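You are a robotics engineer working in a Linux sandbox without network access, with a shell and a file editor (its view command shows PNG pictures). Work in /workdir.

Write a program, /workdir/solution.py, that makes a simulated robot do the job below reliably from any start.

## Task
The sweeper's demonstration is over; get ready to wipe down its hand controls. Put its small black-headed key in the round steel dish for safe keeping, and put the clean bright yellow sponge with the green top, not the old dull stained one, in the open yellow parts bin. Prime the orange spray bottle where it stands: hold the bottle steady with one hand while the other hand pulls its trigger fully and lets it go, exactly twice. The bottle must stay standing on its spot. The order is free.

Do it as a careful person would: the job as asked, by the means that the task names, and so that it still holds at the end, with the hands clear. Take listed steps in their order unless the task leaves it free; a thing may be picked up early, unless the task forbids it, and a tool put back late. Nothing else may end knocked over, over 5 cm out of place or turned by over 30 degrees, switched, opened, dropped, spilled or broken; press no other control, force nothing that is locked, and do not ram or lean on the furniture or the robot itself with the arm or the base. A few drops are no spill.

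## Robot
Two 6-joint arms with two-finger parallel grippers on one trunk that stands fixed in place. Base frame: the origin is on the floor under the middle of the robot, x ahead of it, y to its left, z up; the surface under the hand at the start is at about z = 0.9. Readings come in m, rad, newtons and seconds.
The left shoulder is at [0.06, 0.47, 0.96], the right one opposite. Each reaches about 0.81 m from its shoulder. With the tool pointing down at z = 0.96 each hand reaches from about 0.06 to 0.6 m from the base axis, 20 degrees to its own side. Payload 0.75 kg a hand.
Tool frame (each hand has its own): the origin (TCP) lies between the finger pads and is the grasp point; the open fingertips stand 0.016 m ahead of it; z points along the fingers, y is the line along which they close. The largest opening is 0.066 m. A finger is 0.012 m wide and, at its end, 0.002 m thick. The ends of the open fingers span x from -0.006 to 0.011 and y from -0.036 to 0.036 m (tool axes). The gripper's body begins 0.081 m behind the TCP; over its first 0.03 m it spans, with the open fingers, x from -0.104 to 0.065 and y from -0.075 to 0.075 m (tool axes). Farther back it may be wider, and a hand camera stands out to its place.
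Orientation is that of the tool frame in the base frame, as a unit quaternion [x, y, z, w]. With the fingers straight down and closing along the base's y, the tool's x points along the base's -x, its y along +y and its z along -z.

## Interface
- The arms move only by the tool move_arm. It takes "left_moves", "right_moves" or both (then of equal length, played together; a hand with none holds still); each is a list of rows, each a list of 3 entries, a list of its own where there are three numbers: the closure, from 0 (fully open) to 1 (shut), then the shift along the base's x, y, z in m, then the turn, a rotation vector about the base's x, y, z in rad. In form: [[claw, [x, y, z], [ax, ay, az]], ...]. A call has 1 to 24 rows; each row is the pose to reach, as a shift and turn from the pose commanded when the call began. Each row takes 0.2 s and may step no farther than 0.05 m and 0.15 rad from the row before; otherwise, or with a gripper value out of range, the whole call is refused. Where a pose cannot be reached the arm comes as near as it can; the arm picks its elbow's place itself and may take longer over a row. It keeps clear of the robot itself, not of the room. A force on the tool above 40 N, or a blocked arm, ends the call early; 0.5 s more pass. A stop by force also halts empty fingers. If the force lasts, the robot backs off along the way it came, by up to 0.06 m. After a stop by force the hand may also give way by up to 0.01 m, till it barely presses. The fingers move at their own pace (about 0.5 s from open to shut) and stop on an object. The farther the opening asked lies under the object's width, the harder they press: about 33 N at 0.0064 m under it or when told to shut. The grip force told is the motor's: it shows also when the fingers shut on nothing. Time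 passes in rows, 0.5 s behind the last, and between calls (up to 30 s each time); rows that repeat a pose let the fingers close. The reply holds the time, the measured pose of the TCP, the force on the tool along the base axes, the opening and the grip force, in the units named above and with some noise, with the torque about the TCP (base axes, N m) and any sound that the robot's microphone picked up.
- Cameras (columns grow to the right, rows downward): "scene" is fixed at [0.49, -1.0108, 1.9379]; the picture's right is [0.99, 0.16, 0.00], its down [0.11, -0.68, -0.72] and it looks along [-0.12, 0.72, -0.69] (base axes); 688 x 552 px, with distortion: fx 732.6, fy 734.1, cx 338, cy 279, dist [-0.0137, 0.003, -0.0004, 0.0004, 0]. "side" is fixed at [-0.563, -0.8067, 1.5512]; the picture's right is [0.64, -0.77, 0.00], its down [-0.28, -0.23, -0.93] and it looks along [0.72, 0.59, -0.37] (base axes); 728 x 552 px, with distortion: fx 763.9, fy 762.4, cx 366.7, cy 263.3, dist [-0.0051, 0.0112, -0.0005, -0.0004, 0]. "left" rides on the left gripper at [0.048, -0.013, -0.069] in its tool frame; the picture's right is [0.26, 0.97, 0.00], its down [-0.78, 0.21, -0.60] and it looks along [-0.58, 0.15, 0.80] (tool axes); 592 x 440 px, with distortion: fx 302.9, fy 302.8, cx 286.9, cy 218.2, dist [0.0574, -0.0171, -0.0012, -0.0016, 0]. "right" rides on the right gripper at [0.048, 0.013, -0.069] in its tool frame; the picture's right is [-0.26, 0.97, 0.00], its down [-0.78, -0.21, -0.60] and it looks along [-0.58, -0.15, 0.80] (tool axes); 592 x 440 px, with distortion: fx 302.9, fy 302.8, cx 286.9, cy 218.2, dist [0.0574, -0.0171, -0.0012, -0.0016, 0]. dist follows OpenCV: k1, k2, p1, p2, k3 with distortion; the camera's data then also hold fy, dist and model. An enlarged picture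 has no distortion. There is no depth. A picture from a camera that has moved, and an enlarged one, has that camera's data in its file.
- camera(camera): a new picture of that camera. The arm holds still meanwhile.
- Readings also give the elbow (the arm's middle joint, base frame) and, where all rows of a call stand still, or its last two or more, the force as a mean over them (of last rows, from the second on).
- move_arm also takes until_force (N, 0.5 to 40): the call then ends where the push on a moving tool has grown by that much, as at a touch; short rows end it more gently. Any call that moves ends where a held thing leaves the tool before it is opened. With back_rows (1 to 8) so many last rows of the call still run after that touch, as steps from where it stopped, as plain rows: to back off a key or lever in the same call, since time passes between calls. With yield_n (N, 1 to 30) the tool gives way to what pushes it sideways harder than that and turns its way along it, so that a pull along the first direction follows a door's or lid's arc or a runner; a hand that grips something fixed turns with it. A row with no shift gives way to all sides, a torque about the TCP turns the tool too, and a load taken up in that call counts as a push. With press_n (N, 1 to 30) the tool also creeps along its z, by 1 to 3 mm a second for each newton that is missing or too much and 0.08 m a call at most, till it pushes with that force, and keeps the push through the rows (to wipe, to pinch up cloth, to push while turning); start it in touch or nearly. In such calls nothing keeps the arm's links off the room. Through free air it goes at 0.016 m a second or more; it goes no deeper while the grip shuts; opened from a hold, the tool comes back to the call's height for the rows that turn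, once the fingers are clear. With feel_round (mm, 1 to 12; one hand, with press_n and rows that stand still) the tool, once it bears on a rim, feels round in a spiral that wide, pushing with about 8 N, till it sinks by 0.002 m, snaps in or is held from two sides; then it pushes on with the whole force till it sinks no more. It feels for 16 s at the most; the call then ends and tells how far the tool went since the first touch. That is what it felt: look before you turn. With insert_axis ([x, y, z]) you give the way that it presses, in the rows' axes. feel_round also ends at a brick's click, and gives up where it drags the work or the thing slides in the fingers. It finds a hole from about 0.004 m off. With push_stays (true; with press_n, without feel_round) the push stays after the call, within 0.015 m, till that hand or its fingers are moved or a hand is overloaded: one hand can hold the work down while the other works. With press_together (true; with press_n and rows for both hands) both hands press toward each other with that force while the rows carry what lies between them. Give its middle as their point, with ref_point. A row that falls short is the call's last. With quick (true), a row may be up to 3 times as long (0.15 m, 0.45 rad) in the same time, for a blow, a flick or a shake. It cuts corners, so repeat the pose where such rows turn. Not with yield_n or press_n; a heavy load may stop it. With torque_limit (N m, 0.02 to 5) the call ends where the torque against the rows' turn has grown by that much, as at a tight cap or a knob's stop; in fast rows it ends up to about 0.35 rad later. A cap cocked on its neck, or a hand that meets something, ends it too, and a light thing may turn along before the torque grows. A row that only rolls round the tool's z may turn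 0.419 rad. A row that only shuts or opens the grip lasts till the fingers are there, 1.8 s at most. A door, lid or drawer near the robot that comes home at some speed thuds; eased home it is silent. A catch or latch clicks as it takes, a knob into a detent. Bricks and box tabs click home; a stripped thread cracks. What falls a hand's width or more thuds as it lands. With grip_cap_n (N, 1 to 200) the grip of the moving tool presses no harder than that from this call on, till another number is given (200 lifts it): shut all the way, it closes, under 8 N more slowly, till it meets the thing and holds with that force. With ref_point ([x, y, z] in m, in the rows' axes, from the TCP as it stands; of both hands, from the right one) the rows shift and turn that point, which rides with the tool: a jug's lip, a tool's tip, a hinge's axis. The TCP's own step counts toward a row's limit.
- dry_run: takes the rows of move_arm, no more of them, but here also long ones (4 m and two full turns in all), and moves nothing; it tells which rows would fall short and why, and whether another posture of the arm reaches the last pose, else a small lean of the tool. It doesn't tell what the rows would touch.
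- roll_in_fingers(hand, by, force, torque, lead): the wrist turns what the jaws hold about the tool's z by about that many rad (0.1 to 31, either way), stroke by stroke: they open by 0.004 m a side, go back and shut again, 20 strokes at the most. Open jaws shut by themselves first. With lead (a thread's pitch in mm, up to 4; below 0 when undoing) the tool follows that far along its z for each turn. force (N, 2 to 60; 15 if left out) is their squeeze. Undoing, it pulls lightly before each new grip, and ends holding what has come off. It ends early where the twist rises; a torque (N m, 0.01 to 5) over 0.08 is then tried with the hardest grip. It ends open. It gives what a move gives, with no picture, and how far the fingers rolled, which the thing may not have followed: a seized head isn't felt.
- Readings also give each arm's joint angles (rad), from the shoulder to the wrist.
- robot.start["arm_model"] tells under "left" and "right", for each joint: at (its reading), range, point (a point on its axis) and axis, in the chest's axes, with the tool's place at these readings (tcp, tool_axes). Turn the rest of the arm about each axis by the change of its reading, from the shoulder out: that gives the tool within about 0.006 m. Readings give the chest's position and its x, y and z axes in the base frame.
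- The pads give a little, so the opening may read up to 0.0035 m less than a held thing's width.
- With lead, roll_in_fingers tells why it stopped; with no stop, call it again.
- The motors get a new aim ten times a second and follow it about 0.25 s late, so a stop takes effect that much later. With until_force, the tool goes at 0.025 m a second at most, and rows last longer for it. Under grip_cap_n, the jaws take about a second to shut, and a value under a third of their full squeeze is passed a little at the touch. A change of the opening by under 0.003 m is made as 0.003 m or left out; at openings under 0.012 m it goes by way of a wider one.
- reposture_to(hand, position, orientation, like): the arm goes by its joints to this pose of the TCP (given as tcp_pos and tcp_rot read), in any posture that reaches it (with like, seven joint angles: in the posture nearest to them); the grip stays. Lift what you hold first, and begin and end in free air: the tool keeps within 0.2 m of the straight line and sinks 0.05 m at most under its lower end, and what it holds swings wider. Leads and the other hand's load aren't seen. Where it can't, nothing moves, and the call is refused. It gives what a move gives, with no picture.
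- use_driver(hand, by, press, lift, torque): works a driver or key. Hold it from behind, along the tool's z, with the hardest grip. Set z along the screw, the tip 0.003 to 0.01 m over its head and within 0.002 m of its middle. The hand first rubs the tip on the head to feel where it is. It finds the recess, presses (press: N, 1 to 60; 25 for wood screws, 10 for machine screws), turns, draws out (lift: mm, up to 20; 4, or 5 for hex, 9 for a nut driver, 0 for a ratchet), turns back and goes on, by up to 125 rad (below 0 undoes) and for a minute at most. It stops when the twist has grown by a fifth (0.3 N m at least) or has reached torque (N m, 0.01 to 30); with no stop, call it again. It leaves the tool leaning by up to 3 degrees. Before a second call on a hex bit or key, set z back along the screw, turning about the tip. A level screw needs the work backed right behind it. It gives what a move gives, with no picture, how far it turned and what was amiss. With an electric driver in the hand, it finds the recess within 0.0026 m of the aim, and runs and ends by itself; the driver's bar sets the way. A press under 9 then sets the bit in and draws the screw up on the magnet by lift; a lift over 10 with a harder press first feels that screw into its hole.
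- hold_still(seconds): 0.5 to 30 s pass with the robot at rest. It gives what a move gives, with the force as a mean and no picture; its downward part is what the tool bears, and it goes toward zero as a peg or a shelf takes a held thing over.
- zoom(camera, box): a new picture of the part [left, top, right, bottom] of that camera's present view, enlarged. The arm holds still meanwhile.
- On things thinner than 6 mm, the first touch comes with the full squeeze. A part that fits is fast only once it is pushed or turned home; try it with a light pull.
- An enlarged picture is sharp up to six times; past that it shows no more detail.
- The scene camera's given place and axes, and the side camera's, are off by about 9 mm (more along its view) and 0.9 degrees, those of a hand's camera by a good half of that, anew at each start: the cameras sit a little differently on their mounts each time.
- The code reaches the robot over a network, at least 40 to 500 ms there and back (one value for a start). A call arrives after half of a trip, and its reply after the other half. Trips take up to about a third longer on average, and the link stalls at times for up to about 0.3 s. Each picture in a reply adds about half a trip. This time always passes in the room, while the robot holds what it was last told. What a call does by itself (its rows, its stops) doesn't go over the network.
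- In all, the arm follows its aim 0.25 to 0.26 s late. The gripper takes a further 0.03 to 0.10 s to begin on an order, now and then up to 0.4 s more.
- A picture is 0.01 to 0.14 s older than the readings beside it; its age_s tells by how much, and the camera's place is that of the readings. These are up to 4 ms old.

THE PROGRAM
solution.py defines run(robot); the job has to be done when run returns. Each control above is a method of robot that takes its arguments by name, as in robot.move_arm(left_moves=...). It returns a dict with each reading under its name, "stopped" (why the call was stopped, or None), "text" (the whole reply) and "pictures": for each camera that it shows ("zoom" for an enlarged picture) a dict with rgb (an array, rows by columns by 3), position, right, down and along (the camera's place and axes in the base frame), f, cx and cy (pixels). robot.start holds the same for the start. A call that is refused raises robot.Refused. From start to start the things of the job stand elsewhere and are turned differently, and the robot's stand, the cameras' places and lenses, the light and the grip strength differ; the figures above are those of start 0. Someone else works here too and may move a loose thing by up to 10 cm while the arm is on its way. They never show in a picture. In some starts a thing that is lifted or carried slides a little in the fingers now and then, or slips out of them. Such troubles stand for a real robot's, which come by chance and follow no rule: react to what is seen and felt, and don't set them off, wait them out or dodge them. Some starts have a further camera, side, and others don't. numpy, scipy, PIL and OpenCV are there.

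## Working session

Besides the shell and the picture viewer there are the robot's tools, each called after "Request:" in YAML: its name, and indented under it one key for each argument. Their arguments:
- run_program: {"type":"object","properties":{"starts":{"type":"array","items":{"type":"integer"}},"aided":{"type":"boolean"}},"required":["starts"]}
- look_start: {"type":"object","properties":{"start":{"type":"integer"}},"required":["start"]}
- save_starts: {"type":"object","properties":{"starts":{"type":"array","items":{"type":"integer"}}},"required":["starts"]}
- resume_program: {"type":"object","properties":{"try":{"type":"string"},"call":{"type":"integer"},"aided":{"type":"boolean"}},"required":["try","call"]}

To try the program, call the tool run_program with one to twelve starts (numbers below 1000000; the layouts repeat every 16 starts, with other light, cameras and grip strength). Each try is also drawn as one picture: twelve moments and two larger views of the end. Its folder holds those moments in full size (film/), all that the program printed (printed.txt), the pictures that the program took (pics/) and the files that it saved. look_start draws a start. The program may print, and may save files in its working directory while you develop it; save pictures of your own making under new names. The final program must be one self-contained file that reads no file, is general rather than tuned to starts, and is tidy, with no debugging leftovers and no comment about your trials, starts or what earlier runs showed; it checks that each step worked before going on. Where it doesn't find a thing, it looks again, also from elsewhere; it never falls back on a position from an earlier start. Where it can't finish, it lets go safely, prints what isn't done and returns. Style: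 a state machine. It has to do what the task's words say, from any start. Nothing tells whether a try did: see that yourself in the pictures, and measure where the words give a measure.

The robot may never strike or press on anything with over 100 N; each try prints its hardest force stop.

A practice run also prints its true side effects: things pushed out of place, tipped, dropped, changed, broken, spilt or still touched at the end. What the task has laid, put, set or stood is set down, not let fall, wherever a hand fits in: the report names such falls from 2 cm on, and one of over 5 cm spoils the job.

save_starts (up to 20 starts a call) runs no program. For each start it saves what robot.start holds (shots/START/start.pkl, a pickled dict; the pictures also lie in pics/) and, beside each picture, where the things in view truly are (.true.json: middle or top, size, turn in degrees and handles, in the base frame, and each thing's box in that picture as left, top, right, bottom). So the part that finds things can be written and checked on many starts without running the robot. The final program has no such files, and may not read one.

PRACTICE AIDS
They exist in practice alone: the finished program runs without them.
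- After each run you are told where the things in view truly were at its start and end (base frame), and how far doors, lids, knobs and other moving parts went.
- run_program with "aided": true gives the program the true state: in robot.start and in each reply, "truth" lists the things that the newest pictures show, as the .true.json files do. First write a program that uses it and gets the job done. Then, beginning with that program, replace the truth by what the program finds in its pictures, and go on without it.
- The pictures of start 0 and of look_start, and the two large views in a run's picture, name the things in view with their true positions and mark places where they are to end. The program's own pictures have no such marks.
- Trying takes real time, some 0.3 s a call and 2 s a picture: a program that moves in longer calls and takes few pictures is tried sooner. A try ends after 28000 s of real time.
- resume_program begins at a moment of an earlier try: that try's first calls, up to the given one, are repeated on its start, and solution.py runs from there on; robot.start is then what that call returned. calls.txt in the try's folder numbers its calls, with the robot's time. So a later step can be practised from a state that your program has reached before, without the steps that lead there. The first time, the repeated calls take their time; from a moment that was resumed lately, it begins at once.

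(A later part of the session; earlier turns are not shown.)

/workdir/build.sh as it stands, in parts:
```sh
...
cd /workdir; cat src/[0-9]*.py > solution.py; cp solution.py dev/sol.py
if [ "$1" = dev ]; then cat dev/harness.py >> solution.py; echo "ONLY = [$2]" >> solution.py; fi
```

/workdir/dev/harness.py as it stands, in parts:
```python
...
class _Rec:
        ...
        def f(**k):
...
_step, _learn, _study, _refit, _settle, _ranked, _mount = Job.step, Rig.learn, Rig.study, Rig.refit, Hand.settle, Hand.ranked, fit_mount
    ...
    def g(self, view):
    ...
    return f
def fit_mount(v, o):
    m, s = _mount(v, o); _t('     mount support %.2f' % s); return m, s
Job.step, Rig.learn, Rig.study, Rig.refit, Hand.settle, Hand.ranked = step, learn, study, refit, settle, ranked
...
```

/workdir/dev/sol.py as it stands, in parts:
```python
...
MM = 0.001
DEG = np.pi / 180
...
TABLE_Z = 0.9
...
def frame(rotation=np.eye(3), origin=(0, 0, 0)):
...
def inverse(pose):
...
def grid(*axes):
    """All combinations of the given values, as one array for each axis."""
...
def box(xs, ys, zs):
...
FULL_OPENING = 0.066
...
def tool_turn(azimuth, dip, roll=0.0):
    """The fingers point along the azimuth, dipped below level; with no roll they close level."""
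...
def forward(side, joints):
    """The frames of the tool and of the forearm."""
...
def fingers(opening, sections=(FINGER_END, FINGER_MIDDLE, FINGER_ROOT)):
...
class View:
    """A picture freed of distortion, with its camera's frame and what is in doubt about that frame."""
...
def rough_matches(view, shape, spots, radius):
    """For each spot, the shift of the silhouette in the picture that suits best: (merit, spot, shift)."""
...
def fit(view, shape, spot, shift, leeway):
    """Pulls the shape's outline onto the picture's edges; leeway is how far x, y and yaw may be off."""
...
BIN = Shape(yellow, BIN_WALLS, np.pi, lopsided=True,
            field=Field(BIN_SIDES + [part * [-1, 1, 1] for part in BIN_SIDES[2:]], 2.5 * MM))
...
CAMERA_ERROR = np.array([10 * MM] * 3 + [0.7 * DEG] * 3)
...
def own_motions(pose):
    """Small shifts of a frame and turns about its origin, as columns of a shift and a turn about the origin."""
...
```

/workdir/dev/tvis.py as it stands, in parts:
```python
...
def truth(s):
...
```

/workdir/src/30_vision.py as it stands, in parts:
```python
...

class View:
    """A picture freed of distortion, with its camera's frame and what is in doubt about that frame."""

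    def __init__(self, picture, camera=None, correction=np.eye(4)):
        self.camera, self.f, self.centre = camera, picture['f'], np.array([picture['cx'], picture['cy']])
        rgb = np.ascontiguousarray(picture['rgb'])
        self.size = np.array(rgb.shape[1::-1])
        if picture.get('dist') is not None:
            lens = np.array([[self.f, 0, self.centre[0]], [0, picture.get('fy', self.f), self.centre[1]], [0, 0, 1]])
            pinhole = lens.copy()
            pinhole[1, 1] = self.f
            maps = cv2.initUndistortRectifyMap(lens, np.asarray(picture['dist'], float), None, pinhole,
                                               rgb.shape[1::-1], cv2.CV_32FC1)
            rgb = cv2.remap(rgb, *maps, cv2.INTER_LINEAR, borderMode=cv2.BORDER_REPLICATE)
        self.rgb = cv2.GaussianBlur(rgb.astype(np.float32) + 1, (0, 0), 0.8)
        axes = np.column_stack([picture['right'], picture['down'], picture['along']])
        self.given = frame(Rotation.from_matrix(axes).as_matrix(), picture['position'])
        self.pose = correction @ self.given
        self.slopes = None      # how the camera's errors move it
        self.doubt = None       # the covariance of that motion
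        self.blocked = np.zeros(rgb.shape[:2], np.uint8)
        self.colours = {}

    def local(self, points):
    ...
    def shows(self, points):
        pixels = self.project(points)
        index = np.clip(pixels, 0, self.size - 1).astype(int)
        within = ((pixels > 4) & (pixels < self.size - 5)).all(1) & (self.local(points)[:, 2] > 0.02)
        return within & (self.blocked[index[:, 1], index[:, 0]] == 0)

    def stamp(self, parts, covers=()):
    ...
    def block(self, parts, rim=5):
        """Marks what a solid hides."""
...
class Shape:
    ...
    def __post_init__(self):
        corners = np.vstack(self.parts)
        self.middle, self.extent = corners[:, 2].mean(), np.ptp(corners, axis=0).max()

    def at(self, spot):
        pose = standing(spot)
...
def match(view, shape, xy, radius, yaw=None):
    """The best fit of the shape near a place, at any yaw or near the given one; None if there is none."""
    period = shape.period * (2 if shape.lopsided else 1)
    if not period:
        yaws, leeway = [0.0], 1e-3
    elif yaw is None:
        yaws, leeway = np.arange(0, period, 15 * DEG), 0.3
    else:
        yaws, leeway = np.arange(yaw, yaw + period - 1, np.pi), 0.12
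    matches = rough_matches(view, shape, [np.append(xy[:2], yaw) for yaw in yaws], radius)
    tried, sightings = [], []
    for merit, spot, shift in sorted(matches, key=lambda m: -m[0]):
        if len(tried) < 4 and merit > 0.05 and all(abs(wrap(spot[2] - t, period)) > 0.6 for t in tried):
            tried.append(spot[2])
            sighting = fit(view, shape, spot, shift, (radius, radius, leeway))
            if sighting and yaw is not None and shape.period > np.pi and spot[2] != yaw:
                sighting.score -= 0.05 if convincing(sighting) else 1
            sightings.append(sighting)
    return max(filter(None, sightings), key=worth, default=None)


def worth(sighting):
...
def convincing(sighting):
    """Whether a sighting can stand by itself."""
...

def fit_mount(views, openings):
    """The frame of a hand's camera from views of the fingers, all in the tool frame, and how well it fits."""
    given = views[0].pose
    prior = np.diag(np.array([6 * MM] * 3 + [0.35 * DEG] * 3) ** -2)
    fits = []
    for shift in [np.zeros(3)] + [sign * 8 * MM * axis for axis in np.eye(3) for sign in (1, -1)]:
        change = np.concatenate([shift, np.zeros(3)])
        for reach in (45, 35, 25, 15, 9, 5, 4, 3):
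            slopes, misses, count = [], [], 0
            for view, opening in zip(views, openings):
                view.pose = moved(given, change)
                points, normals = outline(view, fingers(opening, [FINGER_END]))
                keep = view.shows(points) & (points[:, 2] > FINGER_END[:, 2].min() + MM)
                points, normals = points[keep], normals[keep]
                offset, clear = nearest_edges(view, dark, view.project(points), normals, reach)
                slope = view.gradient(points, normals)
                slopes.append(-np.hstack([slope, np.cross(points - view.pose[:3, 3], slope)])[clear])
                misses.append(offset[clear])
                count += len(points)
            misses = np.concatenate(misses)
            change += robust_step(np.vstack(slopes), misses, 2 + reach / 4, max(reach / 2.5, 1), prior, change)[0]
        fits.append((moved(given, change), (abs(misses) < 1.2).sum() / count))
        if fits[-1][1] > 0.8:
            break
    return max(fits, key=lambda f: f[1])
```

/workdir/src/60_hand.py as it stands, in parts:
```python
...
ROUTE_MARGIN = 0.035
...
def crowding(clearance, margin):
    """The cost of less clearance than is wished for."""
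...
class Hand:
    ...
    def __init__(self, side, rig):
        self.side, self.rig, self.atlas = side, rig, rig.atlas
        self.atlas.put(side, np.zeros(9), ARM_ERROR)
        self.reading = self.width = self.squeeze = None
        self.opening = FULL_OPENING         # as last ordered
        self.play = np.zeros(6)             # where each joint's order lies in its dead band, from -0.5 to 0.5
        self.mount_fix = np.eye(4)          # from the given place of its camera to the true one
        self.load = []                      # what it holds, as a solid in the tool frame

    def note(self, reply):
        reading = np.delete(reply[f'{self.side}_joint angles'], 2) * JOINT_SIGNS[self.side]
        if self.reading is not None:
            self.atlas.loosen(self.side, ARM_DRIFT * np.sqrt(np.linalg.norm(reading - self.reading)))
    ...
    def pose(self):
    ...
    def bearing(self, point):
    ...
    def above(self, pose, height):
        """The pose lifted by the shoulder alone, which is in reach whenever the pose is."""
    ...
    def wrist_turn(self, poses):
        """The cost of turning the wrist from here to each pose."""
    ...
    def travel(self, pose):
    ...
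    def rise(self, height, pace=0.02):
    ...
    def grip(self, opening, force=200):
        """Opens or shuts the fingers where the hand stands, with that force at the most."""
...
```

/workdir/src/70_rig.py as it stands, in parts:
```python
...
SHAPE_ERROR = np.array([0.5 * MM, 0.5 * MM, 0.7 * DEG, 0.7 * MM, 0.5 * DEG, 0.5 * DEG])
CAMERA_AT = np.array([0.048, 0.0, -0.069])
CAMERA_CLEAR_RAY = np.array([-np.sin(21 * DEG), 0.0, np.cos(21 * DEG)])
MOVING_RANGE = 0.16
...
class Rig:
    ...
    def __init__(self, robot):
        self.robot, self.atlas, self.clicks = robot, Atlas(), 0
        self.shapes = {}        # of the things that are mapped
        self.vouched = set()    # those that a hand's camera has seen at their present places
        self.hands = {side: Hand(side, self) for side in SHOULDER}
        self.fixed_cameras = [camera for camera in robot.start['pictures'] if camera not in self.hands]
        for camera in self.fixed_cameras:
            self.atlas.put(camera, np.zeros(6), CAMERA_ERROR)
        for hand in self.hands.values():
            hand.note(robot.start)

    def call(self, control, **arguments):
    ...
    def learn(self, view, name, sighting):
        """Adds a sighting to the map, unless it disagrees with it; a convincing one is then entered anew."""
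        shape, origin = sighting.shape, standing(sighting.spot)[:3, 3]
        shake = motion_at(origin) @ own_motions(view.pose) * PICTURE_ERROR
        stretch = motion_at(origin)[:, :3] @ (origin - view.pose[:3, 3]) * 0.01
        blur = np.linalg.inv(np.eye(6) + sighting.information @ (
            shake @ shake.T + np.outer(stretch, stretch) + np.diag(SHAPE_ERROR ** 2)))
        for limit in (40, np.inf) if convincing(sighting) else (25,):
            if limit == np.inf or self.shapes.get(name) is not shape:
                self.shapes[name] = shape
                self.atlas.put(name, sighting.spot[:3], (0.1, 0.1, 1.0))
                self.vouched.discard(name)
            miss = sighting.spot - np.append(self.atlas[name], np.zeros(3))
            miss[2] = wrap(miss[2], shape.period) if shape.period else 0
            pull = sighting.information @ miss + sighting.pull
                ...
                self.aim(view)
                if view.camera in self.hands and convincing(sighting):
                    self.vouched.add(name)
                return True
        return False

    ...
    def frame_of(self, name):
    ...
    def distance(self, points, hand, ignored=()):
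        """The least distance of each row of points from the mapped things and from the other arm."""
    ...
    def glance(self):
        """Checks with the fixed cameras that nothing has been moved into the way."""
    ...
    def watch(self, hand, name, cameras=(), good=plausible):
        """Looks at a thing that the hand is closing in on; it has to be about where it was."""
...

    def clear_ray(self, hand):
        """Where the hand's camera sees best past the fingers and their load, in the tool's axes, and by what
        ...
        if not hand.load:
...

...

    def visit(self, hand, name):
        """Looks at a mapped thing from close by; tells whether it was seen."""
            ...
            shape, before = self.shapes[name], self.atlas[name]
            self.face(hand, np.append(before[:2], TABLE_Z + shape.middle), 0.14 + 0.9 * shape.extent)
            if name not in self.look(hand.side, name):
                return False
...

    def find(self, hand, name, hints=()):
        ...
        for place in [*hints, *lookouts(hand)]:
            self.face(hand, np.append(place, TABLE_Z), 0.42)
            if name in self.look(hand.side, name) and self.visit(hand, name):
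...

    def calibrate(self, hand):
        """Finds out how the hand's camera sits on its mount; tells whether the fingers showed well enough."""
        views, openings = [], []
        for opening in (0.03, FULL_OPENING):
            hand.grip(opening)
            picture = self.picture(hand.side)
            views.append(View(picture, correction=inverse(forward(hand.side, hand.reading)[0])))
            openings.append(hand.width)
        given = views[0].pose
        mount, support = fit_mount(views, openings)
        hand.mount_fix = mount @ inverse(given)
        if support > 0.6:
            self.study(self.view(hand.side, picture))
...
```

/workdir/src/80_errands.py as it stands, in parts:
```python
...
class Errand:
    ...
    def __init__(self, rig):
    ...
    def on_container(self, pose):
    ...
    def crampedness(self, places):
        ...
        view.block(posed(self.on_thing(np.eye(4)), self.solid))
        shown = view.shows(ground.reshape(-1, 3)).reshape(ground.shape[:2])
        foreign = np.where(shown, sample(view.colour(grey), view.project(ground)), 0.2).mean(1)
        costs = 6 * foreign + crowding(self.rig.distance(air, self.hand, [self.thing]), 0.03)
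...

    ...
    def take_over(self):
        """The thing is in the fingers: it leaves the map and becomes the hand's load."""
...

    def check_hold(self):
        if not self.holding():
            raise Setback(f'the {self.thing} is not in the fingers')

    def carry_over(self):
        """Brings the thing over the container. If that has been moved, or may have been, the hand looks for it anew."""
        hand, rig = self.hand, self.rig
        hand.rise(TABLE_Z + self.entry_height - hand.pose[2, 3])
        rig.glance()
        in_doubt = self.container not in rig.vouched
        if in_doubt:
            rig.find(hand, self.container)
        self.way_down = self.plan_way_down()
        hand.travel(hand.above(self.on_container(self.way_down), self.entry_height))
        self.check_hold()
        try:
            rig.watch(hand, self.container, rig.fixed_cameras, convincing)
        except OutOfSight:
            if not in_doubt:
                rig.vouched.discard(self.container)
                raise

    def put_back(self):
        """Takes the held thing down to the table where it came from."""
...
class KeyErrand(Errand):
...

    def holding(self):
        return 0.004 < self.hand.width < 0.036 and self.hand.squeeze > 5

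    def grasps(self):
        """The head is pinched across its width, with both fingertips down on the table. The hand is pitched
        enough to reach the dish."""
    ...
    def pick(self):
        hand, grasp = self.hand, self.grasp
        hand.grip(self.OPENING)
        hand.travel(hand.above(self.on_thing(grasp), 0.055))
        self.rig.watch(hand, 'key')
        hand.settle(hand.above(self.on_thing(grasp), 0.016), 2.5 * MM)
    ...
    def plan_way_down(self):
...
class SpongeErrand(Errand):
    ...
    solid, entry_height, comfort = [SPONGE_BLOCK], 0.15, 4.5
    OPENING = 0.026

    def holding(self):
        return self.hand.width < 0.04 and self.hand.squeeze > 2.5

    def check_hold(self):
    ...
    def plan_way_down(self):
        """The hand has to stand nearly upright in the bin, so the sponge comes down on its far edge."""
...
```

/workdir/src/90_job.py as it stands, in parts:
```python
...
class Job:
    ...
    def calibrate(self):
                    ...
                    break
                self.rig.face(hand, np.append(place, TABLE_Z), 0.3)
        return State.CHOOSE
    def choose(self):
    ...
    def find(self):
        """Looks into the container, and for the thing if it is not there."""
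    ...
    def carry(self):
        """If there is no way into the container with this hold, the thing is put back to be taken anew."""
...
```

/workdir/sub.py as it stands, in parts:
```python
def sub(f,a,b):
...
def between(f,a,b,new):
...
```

View /tmp/m1.png

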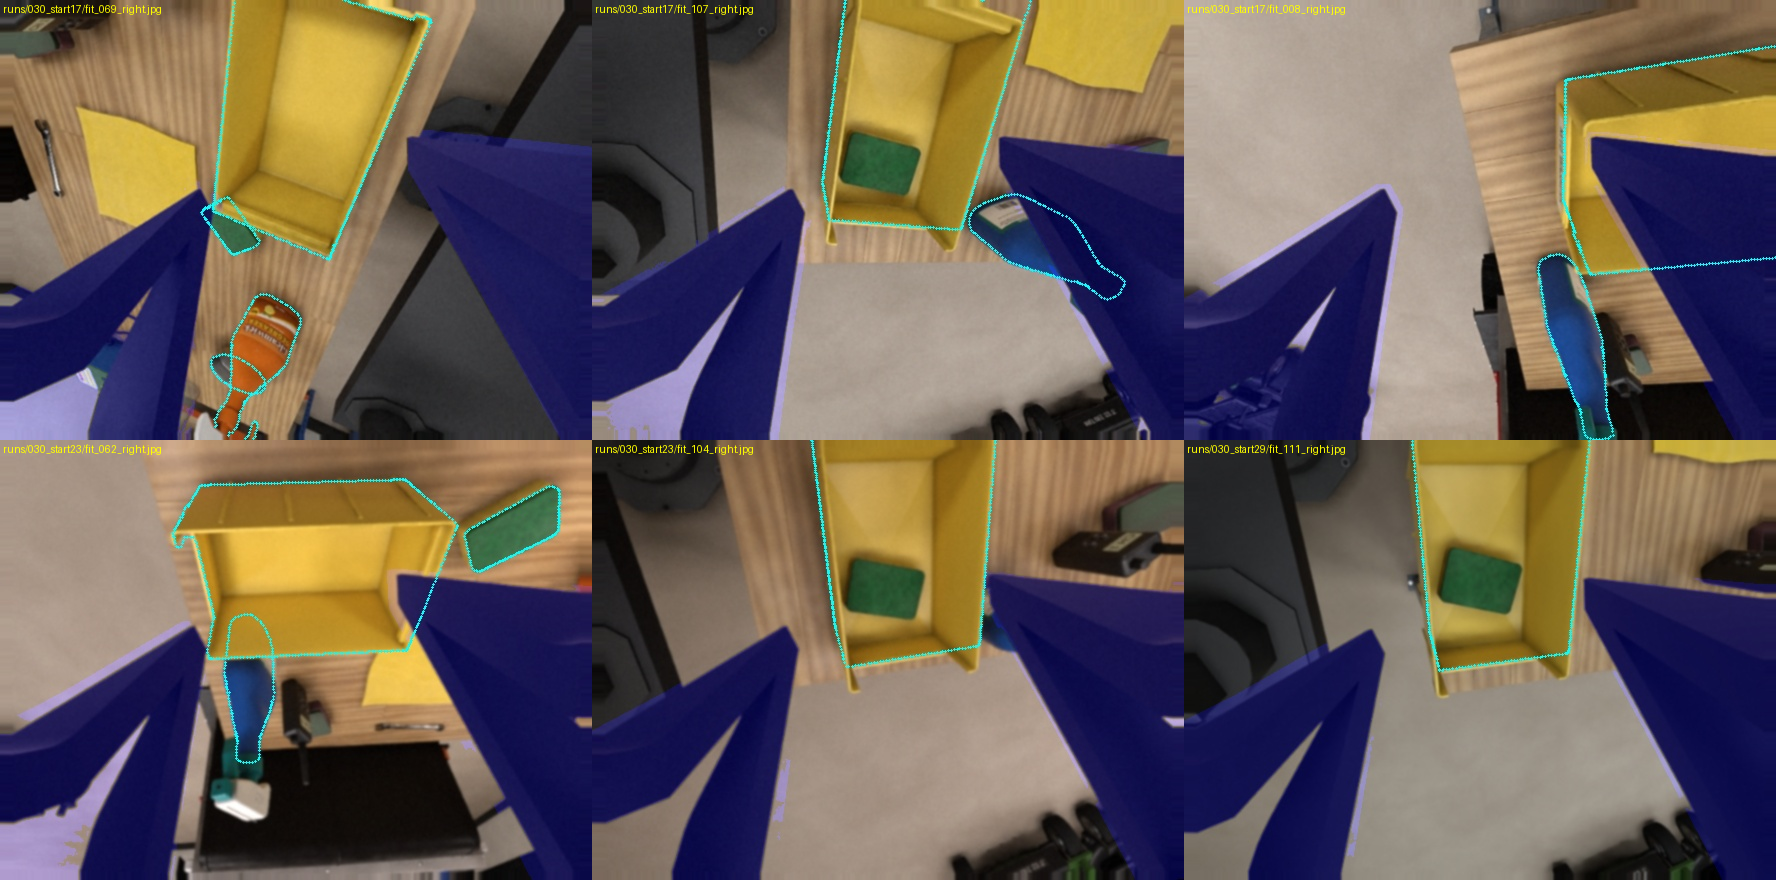

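```bash
cd /workdir/dev && cat replay.py | head -50; sed -n 1,40p tvis.py
```

```text
import sys,pickle,time
from sol import *
from tvis import conv,SHP
class Fake:
    Refused=KeyError
    def __init__(s,start): s.start=start
def draw(v,items,w=370):
    im=np.clip(v.rgb,0,255).astype(np.uint8); im[v.blocked>0]//=2; im[v.blocked>0,2]+=60
    for g in items:
        P,n=outline(v,*g.shape.at(g.spot),2)
        for p in v.project(P): cv2.circle(im,tuple(int(x) for x in np.rint(p)),1,(0,255,255) if accepted(g,0.3) else (255,0,255),-1)
    return cv2.resize(im,(w,int(w*.75)),interpolation=cv2.INTER_AREA)
def sheet(ims,path,cols=4):
    ims=list(ims)
    while len(ims)%cols: ims.append(ims[0]*0)
    cv2.imwrite(path,np.vstack([np.hstack(ims[i:i+cols]) for i in range(0,len(ims),cols)])[...,::-1])
if __name__=='__main__':
    start,log=pickle.load(open(sys.argv[1]+'/log.pkl','rb')); T=conv({t['name']:t for t in start['truth']}); rig=Rig(Fake(start)); cal={s:[] for s in SHOULDER}; ims=[]; data=[]
    for cam in rig.fixed_cameras:
        v=rig.view(cam,start['pictures'][cam])
        for n,sh in SHP.items():
            g=search(v,sh)
            if accepted(g) and n!='key': rig.learn(v,n,g)
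        print(cam,{n:((rig.atlas[n]-T[n])[:2]*1000).round().tolist() for n in rig.shapes if n in T})
    rig.atlas.put('key',T['key'],(.02,.02,.2)); rig.shapes['key']=KEY
    for n,k,r in log:
        if n!='camera':
            for h in rig.hands.values(): h.note(r)
            continue
        side=k['camera']; h=rig.hands[side]; pic=r['pictures'][side]
        if len(cal[side])<2:
            cal[side].append((View(pic,correction=inverse(forward(side,h.reading)[0])),h.width))
            if len(cal[side])==2:
                given=cal[side][0][0].pose; m,s=fit_mount(*zip(*cal[side])); h.mount_fix=m@inverse(given)
            continue
        v=rig.view(side,pic); items=[]; out=[]; t0=time.time()
        for n in ['bottle','bin','dish','sponge','key','blue']:
            if n not in rig.shapes: continue
            sh=rig.shapes[n]; sp=rig.atlas[n]
            if v.shows(np.vstack(sh.at(sp)[0])).mean()<0.2: continue
            D=rig.atlas.doubt(rig.relative_slopes(v,n)); g=match(v,sh,sp,0.015+3*np.sqrt(np.trace(D[:2,:2])),sp[2])
            if g is None: out.append(n+' none'); continue
            items.append(g); d=g.spot-np.append(sp,[0,0,0])
            out.append('%s%s %.2f %.2f [%.0f %.0f %.0f|%.1f %.1f %.1f]'%(n,'' if accepted(g,.3) else '?',g.score,g.seen,*(d[[0,1,3]]*1000),*(d[[4,5,2]]/DEG)))
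            if accepted(g,.3): data.append((side,len(ims),n,h.reading.copy(),h.pose,g.spot,g.information,g.pull,v.pose)); rig.learn(v,n,g)
        ims.append(draw(v,items)); print(side[0],len(ims),'; '.join(out),'%.1fs'%(time.time()-t0))
    for s in SHOULDER: print(s,(rig.atlas[s][:6]/DEG).round(1),(rig.atlas[s][6:]*1000).round())
    print({n:((rig.atlas[n]-T[n])*[1000,1000,1/DEG]).round().tolist() for n in rig.shapes if n in T})
    sheet(ims,'/tmp/a.png',5); pickle.dump((T,data),open(sys.argv[1]+'/data.pkl','wb'))
import sys,pickle,json,glob,time
from sol import *
def truth(s):
    th={}
    for f in glob.glob(f'/workdir/shots/{s}/pics/*.true.json'):
        for t in json.load(open(f))['things']: th[t['name']]=t
    return conv(th)
def conv(th):
    o={}
    if 'degreaser spray' in th:
        b=th['degreaser spray']; y=(b['yaw']+180)*DEG; o['bottle']=np.array([b['centre'][0]-.003*np.cos(y),b['centre'][1]-.003*np.sin(y),y])
    if 'sweeper key' in th:
        b=th['sweeper key']; y=(b['yaw']+90)*DEG; o['key']=np.array([b['centre'][0]-.013*np.cos(y),b['centre'][1]-.013*np.sin(y),y])
    if 'steel parts dish' in th: o['dish']=np.array([*th['steel parts dish']['centre'][:2],0])
    if 'parts bin' in th: b=th['parts bin']; o['bin']=np.array([*b['centre'][:2],(b['yaw']-90)*DEG])
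    if 'sponge' in th:
        b=th['sponge']; c=np.array(b['corners'])[:,:2]; u=max([c[1]-c[0],c[2]-c[1]],key=np.linalg.norm); o['sponge']=np.array([*b['centre'][:2],np.arctan2(u[1],u[0])])
    if 'glass cleaner spray trigger' in th: b=th['glass cleaner spray trigger']; o['blue']=np.array([b['centre'][0]+.037,b['centre'][1]+.013,20*DEG])
    return o
SHP=dict(bottle=BOTTLE,key=KEY,dish=DISH,sponge=SPONGE,bin=BIN,blue=OTHER_BOTTLE)
if __name__=='__main__':
    for s in map(int,sys.argv[1:]):
        d=pickle.load(open(f'/workdir/shots/{s}/start.pkl','rb')); tr=truth(s)
        for cam in('scene','side'):
            if cam not in d['pictures']: continue
            v=View(d['pictures'][cam]); out=[]; t0=time.time()
            for n,sh in SHP.items():
                g=search(v,sh)
                if g is None or n not in tr: out.append('%-22s'%'-'); continue
                e=np.linalg.norm(g.spot[:2]-tr[n][:2])*1000; ey=wrap(g.spot[2]-tr[n][2],sh.period)/DEG if sh.period else 0
                flag='!' if accepted(g) and (e>45 or abs(ey)>15) else ' ' if accepted(g) else '?'
                out.append('%s%4.0f %4.0f %.2f %.2f  '%(flag,e,ey,g.score,g.seen))
            print('%3d %-5s'%(s,cam),''.join(out),'%.1fs'%(time.time()-t0))
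```

```bash
cd /workdir/dev && ls ../runs/030_start17/pics | head -8; cat pic.py; cat > tflip.py <<'E'
from fakebot import *
import glob,re,json
from PIL import Image
def load(f):
    j=json.load(open(f[:-4]+'.json')); j['rgb']=np.array(Image.open(f).convert('RGB')); return j
for n in range(16):
    d=pickle.load(open(f'/workdir/shots/{n}/start.pkl','rb')); T=truth(n); out=[]
    for cam in ('scene','side'):
        v=View(d['pictures'][cam]); S=own_motions(v.pose)*CAMERA_ERROR; v.doubt=S@S.T
        for fl in (0,np.pi):
            (m,sp,sh),=rough_matches(v,BIN,[T['bin']+[0,0,fl]],0.06); g=fit(v,BIN,sp,sh,(.06,.06,.12))
            out.append('%.2f/%.2f %3.0f'%(g.score,g.seen,1000*np.linalg.norm(g.spot[:2]-T['bin'][:2])) if g else '-')
        out.append('|')
    print(n,*out)
E
python3 tflip.py
```

```text
000_left.json
000_left.png
000_right.json
000_right.png
000_scene.json
000_scene.png
000_side.json
000_side.png
import json,glob,pickle
from sol import *
from PIL import Image
def load(run,call):
    """the picture that the program took at this call"""
    log=pickle.load(open(f'/workdir/runs/{run}/log.pkl','rb'))
    n,k,r=log[call-1]; cam=k['camera']
    files=sorted(glob.glob(f'/workdir/runs/{run}/pics/*_{cam}.png'))[1:]
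    idx=[i for i,l in enumerate(log) if l[0]=='camera' and l[1]['camera']==cam].index(call-1)
    assert len(files)==len([l for l in log if l[0]=='camera' and l[1]['camera']==cam]),len(files)
    d=json.load(open(files[idx][:-3]+'json')); d['rgb']=np.array(Image.open(files[idx]).convert('RGB'))
    return d
0 0.94/0.96  13 0.88/0.95  13 | 0.90/0.73  24 0.95/0.69  24 |
1 0.22/0.70   8 0.17/0.69   8 | 0.83/1.00  23 0.73/1.00  29 |
2 0.84/1.00  11 0.75/1.00  11 | 0.86/1.00  17 0.78/1.00  15 |
3 0.91/0.73  12 0.82/0.64  24 | 0.84/0.75  25 0.58/0.77  21 |
4 0.74/1.00  29 0.78/1.00  34 | 0.29/1.00   7 0.22/1.00  17 |
5 0.96/1.00  33 0.83/1.00  35 | 0.91/1.00  14 0.83/1.00  14 |
6 0.95/0.77  20 0.57/0.83  34 | 0.48/1.00  21 0.45/1.00  21 |
7 0.84/1.00  14 0.64/1.00  14 | 0.37/1.00  20 0.28/1.00   4 |
8 0.62/0.95  21 0.57/0.93  22 | 0.86/1.00   7 0.87/0.99   5 |
9 0.91/0.53  28 0.66/0.41  67 | 0.88/1.00   1 0.77/1.00   2 |
10 0.85/1.00  16 0.71/1.00  17 | 0.56/1.00  21 0.58/1.00  21 |
11 0.89/1.00  29 0.73/1.00  29 | 0.77/1.00  20 0.73/1.00  21 |
12 0.89/1.00  15 0.74/1.00  16 | 0.40/0.82  60 0.40/0.84  59 |
13 0.92/1.00   8 0.84/0.97   8 | 0.53/1.00  22 0.40/1.00  19 |
14 0.95/1.00  27 0.82/1.00  27 | 0.96/0.93   5 0.81/0.94   5 |
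15 0.89/1.00  16 0.51/1.00  64 | 0.16/1.00  26 0.17/1.00  27 |
```

```bash
cd /workdir && awk '/^  #/{n=$1" "$2" "$3; m=substr($1,2)+0} /^     bin/&&m>50&&m<112{print n,$0}' runs/030_start18/trace.txt | cut -c1-130;  awk '/^  #/{n=$1" "$2" "$3; m=substr($1,2)+0} /^     bin/&&m>40&&m<92{print n,$0}' runs/030_start28/trace.txt | cut -c1-130
```

```text
#52 camera scene      bin 0.94 1.00 661 [0.9 -1.1 -1.1|-0.1 0.0 -0.3] at 0.413 -0.354 -20 chi [0]
#54 camera scene      bin 0.94 1.00 664 [0.8 -1.0 -1.1|-0.1 0.1 -0.3] at 0.413 -0.354 -20 chi [0]
#55 camera right      bin 0.68 0.91 765 [1.4 -1.5 0.1|-0.3 0.1 -0.7] at 0.414 -0.355 -21 chi [0]
#58 camera scene      bin 0.96 0.45 309 [1.4 1.3 -0.3|-0.0 -0.0 1.1] at 0.413 -0.349 -19 chi [0]
#59 camera side      bin 0.92 0.84 706 [-1.7 -1.5 -1.0|0.1 -0.2 0.1] at 0.410 -0.352 -20 chi [0]
#62 camera scene      bin 0.88 0.57 356 [1.1 0.6 -0.6|-0.0 0.0 -1.1] at 0.413 -0.350 -21 chi [0]
#74 camera scene      bin 0.89 0.55 346 [0.8 0.6 -0.5|-0.0 0.0 -0.5] at 0.413 -0.350 -21 chi [0]
#76 camera scene      bin 0.92 0.79 502 [3.0 -57.9 0.8|-0.0 0.0 -1.1] at 0.415 -0.408 -21 chi [99, 0]
#77 camera scene      bin 0.93 0.78 503 [0.2 -0.3 -0.5|-0.1 0.0 -0.1] at 0.416 -0.410 -21 chi [0]
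#80 camera scene      bin 0.91 1.00 627 [0.3 -0.3 -1.0|-0.1 0.0 0.0] at 0.416 -0.410 -21 chi [0]
#82 camera scene      bin 0.90 1.00 621 [0.4 -0.4 -1.0|-0.1 0.0 -0.1] at 0.416 -0.410 -21 chi [0]
#85 camera scene      bin 0.91 1.00 627 [0.4 -0.5 -1.0|-0.1 0.0 -0.1] at 0.416 -0.410 -21 chi [0]
#86 camera right      bin 0.85 0.15 165 [1.8 5.1 -2.3|-0.0 0.0 -178.9] at 0.418 -0.405 160 chi [0]
#88 camera scene      bin 0.89 0.83 513 [0.4 -0.9 -0.4|-0.1 -0.0 -0.4] at 0.416 -0.410 -21 chi [0]
#91 camera scene      bin 0.90 0.83 519 [0.3 -0.7 -0.4|-0.1 -0.0 -0.3] at 0.416 -0.410 -21 chi [0]
#103 camera scene      bin 0.90 1.00 621 [14.6 -5.3 -0.6|-0.1 0.0 -0.5] at 0.431 -0.415 -21 chi [7]
#104 camera right      bin 0.73 0.91 895 [9.1 -7.2 3.0|-0.5 -0.2 0.2] at 0.427 -0.417 -21 chi [1]
#107 camera scene      bin 0.90 1.00 616 [10.9 -3.6 -0.8|-0.1 0.0 -0.4] at 0.430 -0.415 -21 chi [4]
#109 camera scene      bin 0.92 1.00 635 [10.1 -3.4 -0.7|-0.1 0.0 -0.3] at 0.431 -0.415 -21 chi [4]
#110 camera side      bin 0.94 0.65 569 [7.1 -2.7 -1.0|0.1 -0.1 0.5] at 0.428 -0.415 -20 chi [2]
#41 camera scene      bin 0.91 0.82 593 [0.1 0.2 0.7|-0.0 -0.0 0.2] at 0.491 -0.362 112 chi [0]
#45 camera scene      bin 0.92 0.83 611 [0.1 0.2 0.8|-0.0 -0.1 0.1] at 0.492 -0.362 112 chi [0]
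#47 camera scene      bin 0.89 0.82 588 [0.1 0.2 0.7|-0.0 -0.1 0.1] at 0.492 -0.362 112 chi [0]
#49 camera scene      bin 0.92 0.76 560 [0.0 0.2 0.6|-0.0 -0.1 0.2] at 0.492 -0.362 112 chi [0]
#50 camera right      bin 0.66 0.74 600 [-6.7 0.8 4.0|-0.1 0.0 -1.5] at 0.485 -0.361 111 chi [2]
#53 camera scene      bin 0.90 0.66 485 [60.5 7.0 0.5|-0.0 -0.0 0.3] at 0.553 -0.356 112 chi [323, 0]
#56 camera scene      bin 0.91 0.66 485 [0.2 -0.6 0.6|-0.1 -0.0 0.1] at 0.553 -0.356 113 chi [0]
#57 camera right      bin 0.79 0.66 645 [-0.6 -3.2 1.4|-0.1 0.1 0.1] at 0.553 -0.359 113 chi [0]
#60 camera scene      bin 0.91 0.66 485 [0.0 1.0 0.6|-0.0 -0.0 0.0] at 0.553 -0.356 113 chi [0]
#63 camera scene      bin 0.88 0.66 470 [0.2 1.0 0.6|-0.0 -0.0 -0.0] at 0.554 -0.355 113 chi [0]
#75 camera scene      bin 0.93 0.66 494 [0.0 0.4 0.6|-0.0 -0.0 0.1] at 0.554 -0.356 113 chi [0]
#77 camera scene      bin 0.82 0.46 310 [1.4 -4.2 -0.1|-0.0 -0.0 0.7] at 0.556 -0.360 113 chi [1]
#78 camera side      bin 0.79 0.80 715 [-0.5 -3.2 -0.0|0.0 0.1 -0.3] at 0.554 -0.359 112 chi [0]
#80 camera right      bin 0.62 0.14 265 [-3.6 0.6 1.0|0.1 -0.0 -1.5] at 0.551 -0.356 111 chi [0]
#81 camera scene      bin 0.82 0.46 311 [1.3 -3.7 -0.0|-0.0 -0.0 0.6] at 0.556 -0.360 113 chi [1]
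#82 camera side      bin 0.79 0.80 715 [-0.5 -2.4 -0.1|0.0 0.1 -0.3] at 0.554 -0.359 112 chi [0]
```

```bash
cd /workdir && python3 - <<'E'
from sub import *
f='src/70_rig.py'
between(f,'''    def clear_ray(self, hand):''','''    def visit(self, hand, name):''','''    def lens(self, hand):
        """What the hand's camera can see past the fingers and their load, as a view in the tool frame."""
        view = View(self.robot.start['pictures'][hand.side])
        view.pose = hand.mount_fix @ hand.given_mount
        view.block(fingers(hand.width) + hand.load)
        return view

    def face(self, hand, corners, distance):
        """Takes the hand to where its camera sees the corners of something from about that distance."""
        lens, target = self.lens(hand), corners.mean(0)
        ray = lens.clearest_ray() if hand.load else CAMERA_CLEAR_RAY
        azimuth, dip, roll, scale = grid(hand.bearing(target) + np.arange(-60, 61, 30) * DEG, np.arange(30, 91, 10) * DEG,
                                         np.arange(-120, 121, 30) * DEG, (1.0, 1.2, 1.5))
        turns = tool_turn(azimuth, dip, roll)
        rays = turns @ ray
        eyes = target - distance * scale[:, None] * rays
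        sight_lines = target + (eyes - target)[:, None] * np.linspace(0.3, 1, 12)[:, None]
        poses = frame(turns, eyes - turns @ lens.pose[:3, 3])
        hidden = 1 - lens.shows(carry(inverse(poses), corners)).mean(1)
        costs = (2 * (scale - 1) + 2 * (1 + rays[:, 2]) + 3 * hidden + crowding(self.distance(sight_lines, hand), 0.03)
                 + 0.5 * hand.wrist_turn(poses))
        hand.travel(poses[hand.choose([poses], costs, ROUTE_MARGIN + 0.01, floor=0.02)])

''')
sub(f,'''            self.face(hand, np.append(before[:2], TABLE_Z + shape.middle), 0.14 + 0.9 * shape.extent)
''','''            self.face(hand, carry(self.frame_of(name), shape.bounds), 0.14 + 0.9 * shape.extent)
''')
sub(f,"self.face(hand, np.append(place, TABLE_Z), 0.42)","self.face(hand, np.array([[*place, TABLE_Z]]), 0.42)")
sub('src/90_job.py',"self.rig.face(hand, np.append(place, TABLE_Z), 0.3)","self.rig.face(hand, np.array([[*place, TABLE_Z]]), 0.3)")
sub(f,"CAMERA_AT = np.array([0.048, 0.0, -0.069])\n","")
sub(f,"        self.vouched = set()    # those that a hand's camera has seen at their present places\n","")
sub(f,"                self.vouched.discard(name)\n","")
sub(f,'''                if view.camera in self.hands and convincing(sighting):
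                    self.vouched.add(name)
''','')
sub(f,'''        for hand in self.hands.values():
            hand.note(robot.start)
''','')
between(f,'''        views, openings = [], []
''','''        if support > 0.6:''','''        views, openings = [], []
        for opening in (0.03, FULL_OPENING):
            hand.grip(opening)
            picture = self.picture(hand.side)
            views.append(View(picture))
            openings.append(hand.width)
        mount, support = fit_mount(hand.given_mount, views, openings)
        hand.mount_fix = mount @ inverse(hand.given_mount)
''')
f='src/60_hand.py'
sub(f,'''        self.mount_fix = np.eye(4)          # from the given place of its camera to the true one
        self.load = []                      # what it holds, as a solid in the tool frame
''','''        self.load = []                      # what it holds, as a solid in the tool frame
        self.note(rig.robot.start)
        self.given_mount = inverse(forward(side, self.reading)[0]) @ camera_frame(rig.robot.start['pictures'][side])
        self.mount_fix = np.eye(4)          # from that frame of its camera in the tool frame to the true one
''')
f='src/30_vision.py'
sub(f,'''class View:
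''','''def camera_frame(picture):
    axes = np.column_stack([picture['right'], picture['down'], picture['along']])
    return frame(Rotation.from_matrix(axes).as_matrix(), picture['position'])


class View:
''')
sub(f,"def __init__(self, picture, camera=None, correction=np.eye(4)):","def __init__(self, picture, camera=None):")
sub(f,'''        axes = np.column_stack([picture['right'], picture['down'], picture['along']])
        self.given = frame(Rotation.from_matrix(axes).as_matrix(), picture['position'])
        self.pose = correction @ self.given
''','''        self.pose = self.given = camera_frame(picture)
''')
sub(f,'''        within = ((pixels > 4) & (pixels < self.size - 5)).all(1) & (self.local(points)[:, 2] > 0.02)
        return within & (self.blocked[index[:, 1], index[:, 0]] == 0)
''','''        within = ((pixels > 4) & (pixels < self.size - 5)).all(-1) & (self.local(points)[..., 2] > 0.02)
        return within & (self.blocked[index[..., 1], index[..., 0]] == 0)

    def clearest_ray(self):
        """The direction that is farthest from all that is blocked, and from the picture's border."""
        room = distance_transform_edt(np.pad(self.blocked == 0, 1))[1:-1, 1:-1]
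        pixel = np.unravel_index(room.argmax(), room.shape)[::-1]
        ray = self.pose[:3, :3] @ np.append(pixel - self.centre, self.f)
        return ray / np.linalg.norm(ray)
''')
sub(f,'''        self.middle, self.extent = corners[:, 2].mean(), np.ptp(corners, axis=0).max()
''','''        self.middle, self.extent = corners[:, 2].mean(), np.ptp(corners, axis=0).max()
        self.bounds = box(*zip(corners.min(0) / MM, corners.max(0) / MM))
''')
sub(f,'''    return max(filter(None, sightings), key=worth, default=None)
''','''    stray = 0.0 if yaw is None else 0.25 / radius ** 2
    return max(filter(None, sightings), key=lambda s: worth(s) - stray * ((s.spot[:2] - xy[:2]) ** 2).sum(), default=None)
''')
sub(f,'''def fit_mount(views, openings):
    """The frame of a hand's camera from views of the fingers, all in the tool frame, and how well it fits."""
    given = views[0].pose
''','''def fit_mount(given, views, openings):
    """The true frame of a hand's camera in the tool frame, from its views of the fingers, and how well it fits."""
''')
sub('dev/harness.py','''def fit_mount(v, o):
    m, s = _mount(v, o)''','''def fit_mount(*a):
    m, s = _mount(*a)''')
f='src/80_errands.py'
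sub(f,'''        shown = view.shows(ground.reshape(-1, 3)).reshape(ground.shape[:2])
        foreign = np.where(shown, ''','''        foreign = np.where(view.shows(ground), ''')
between(f,'''    def carry_over(self):''','''    def put_back(self):''','''    def carry_over(self):
        """Brings the thing over the container. If no camera can tell from there that the container is still in its
        place, the hand steps back for a look at it and comes again."""
        hand, rig = self.hand, self.rig
        hand.rise(TABLE_Z + self.entry_height - hand.pose[2, 3])
        rig.glance()
        for last_try in (False, True):
            self.way_down = self.plan_way_down()
            hand.travel(hand.above(self.on_container(self.way_down), self.entry_height))
            self.check_hold()
            with suppress(OutOfSight):
                return rig.watch(hand, self.container, rig.fixed_cameras, convincing)
            if not last_try:
                rig.find(hand, self.container)

''')
sub(f,'''    def check_hold(self):
        if not self.holding():''','''    def holding(self):
        return 0.004 < self.hand.width < 0.036 and self.hand.squeeze > 4

    def check_hold(self):
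        if not self.holding():''')
sub(f,'''    def holding(self):
        return 0.004 < self.hand.width < 0.036 and self.hand.squeeze > 5

''','')
sub(f,'''    OPENING = 0.026

    def holding(self):
        return self.hand.width < 0.04 and self.hand.squeeze > 2.5
''','''    SQUEEZE = 13
''')
sub(f,'''        hand.grip(self.OPENING)
        self.take_over()
''','''        hand.grip(0.0, self.SQUEEZE)
        self.take_over()
''')
E
grep -n "cap\|grip_cap" src/60_hand.py; sed -n '/^class SpongeErrand/,$p' src/80_errands.py | sed -n '/def set_down/,/def clings/p'
```

```text
143:    def escapes(self, joints):
152:        ends = itertools.product(self.escapes(self.joints), self.escapes(goal), ([], [REST]))
277:                return self.play_rows([[closure(opening), [0, 0, 0], [0, 0, 0]]] * 2, grip_cap_n=force)
    def set_down(self):
        """From where its far edge touches, the sponge is bent down as flat as the bin lets the hand go."""
        hand = self.hand
        down = self.on_container(self.way_down)
        corners = carry(down, hand.load[0])[:, 2]
        touching = shifted(down, (TABLE_Z + BIN_FLOOR - corners.min()) * UP)
        flatter = shifted(touching, -np.arange(0, max(np.ptp(corners) - 0.044, MM), 0.004)[:, None] * UP)
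        down = flatter[np.cumprod(hand.clearance(hand.joints_for(flatter)) > 0.01)[1:].sum()]
        hand.slide(*[hand.above(touching, h) for h in (0.12, 0.08, 0.05)], pace=0.015)
        hand.settle(hand.above(touching, 0.05), 3 * MM, tries=2)
        for _ in range(3):
            with suppress(Slip):
                hand.slide(hand.above(touching, 0.02), touching, down, pace=0.008)
                hand.descend(down, 2 * MM)
            hand.grip(FULL_OPENING)
            hand.load = []
            hand.rise(0.03, 0.01)
            if not self.clings():
                break

    def clings(self):
```

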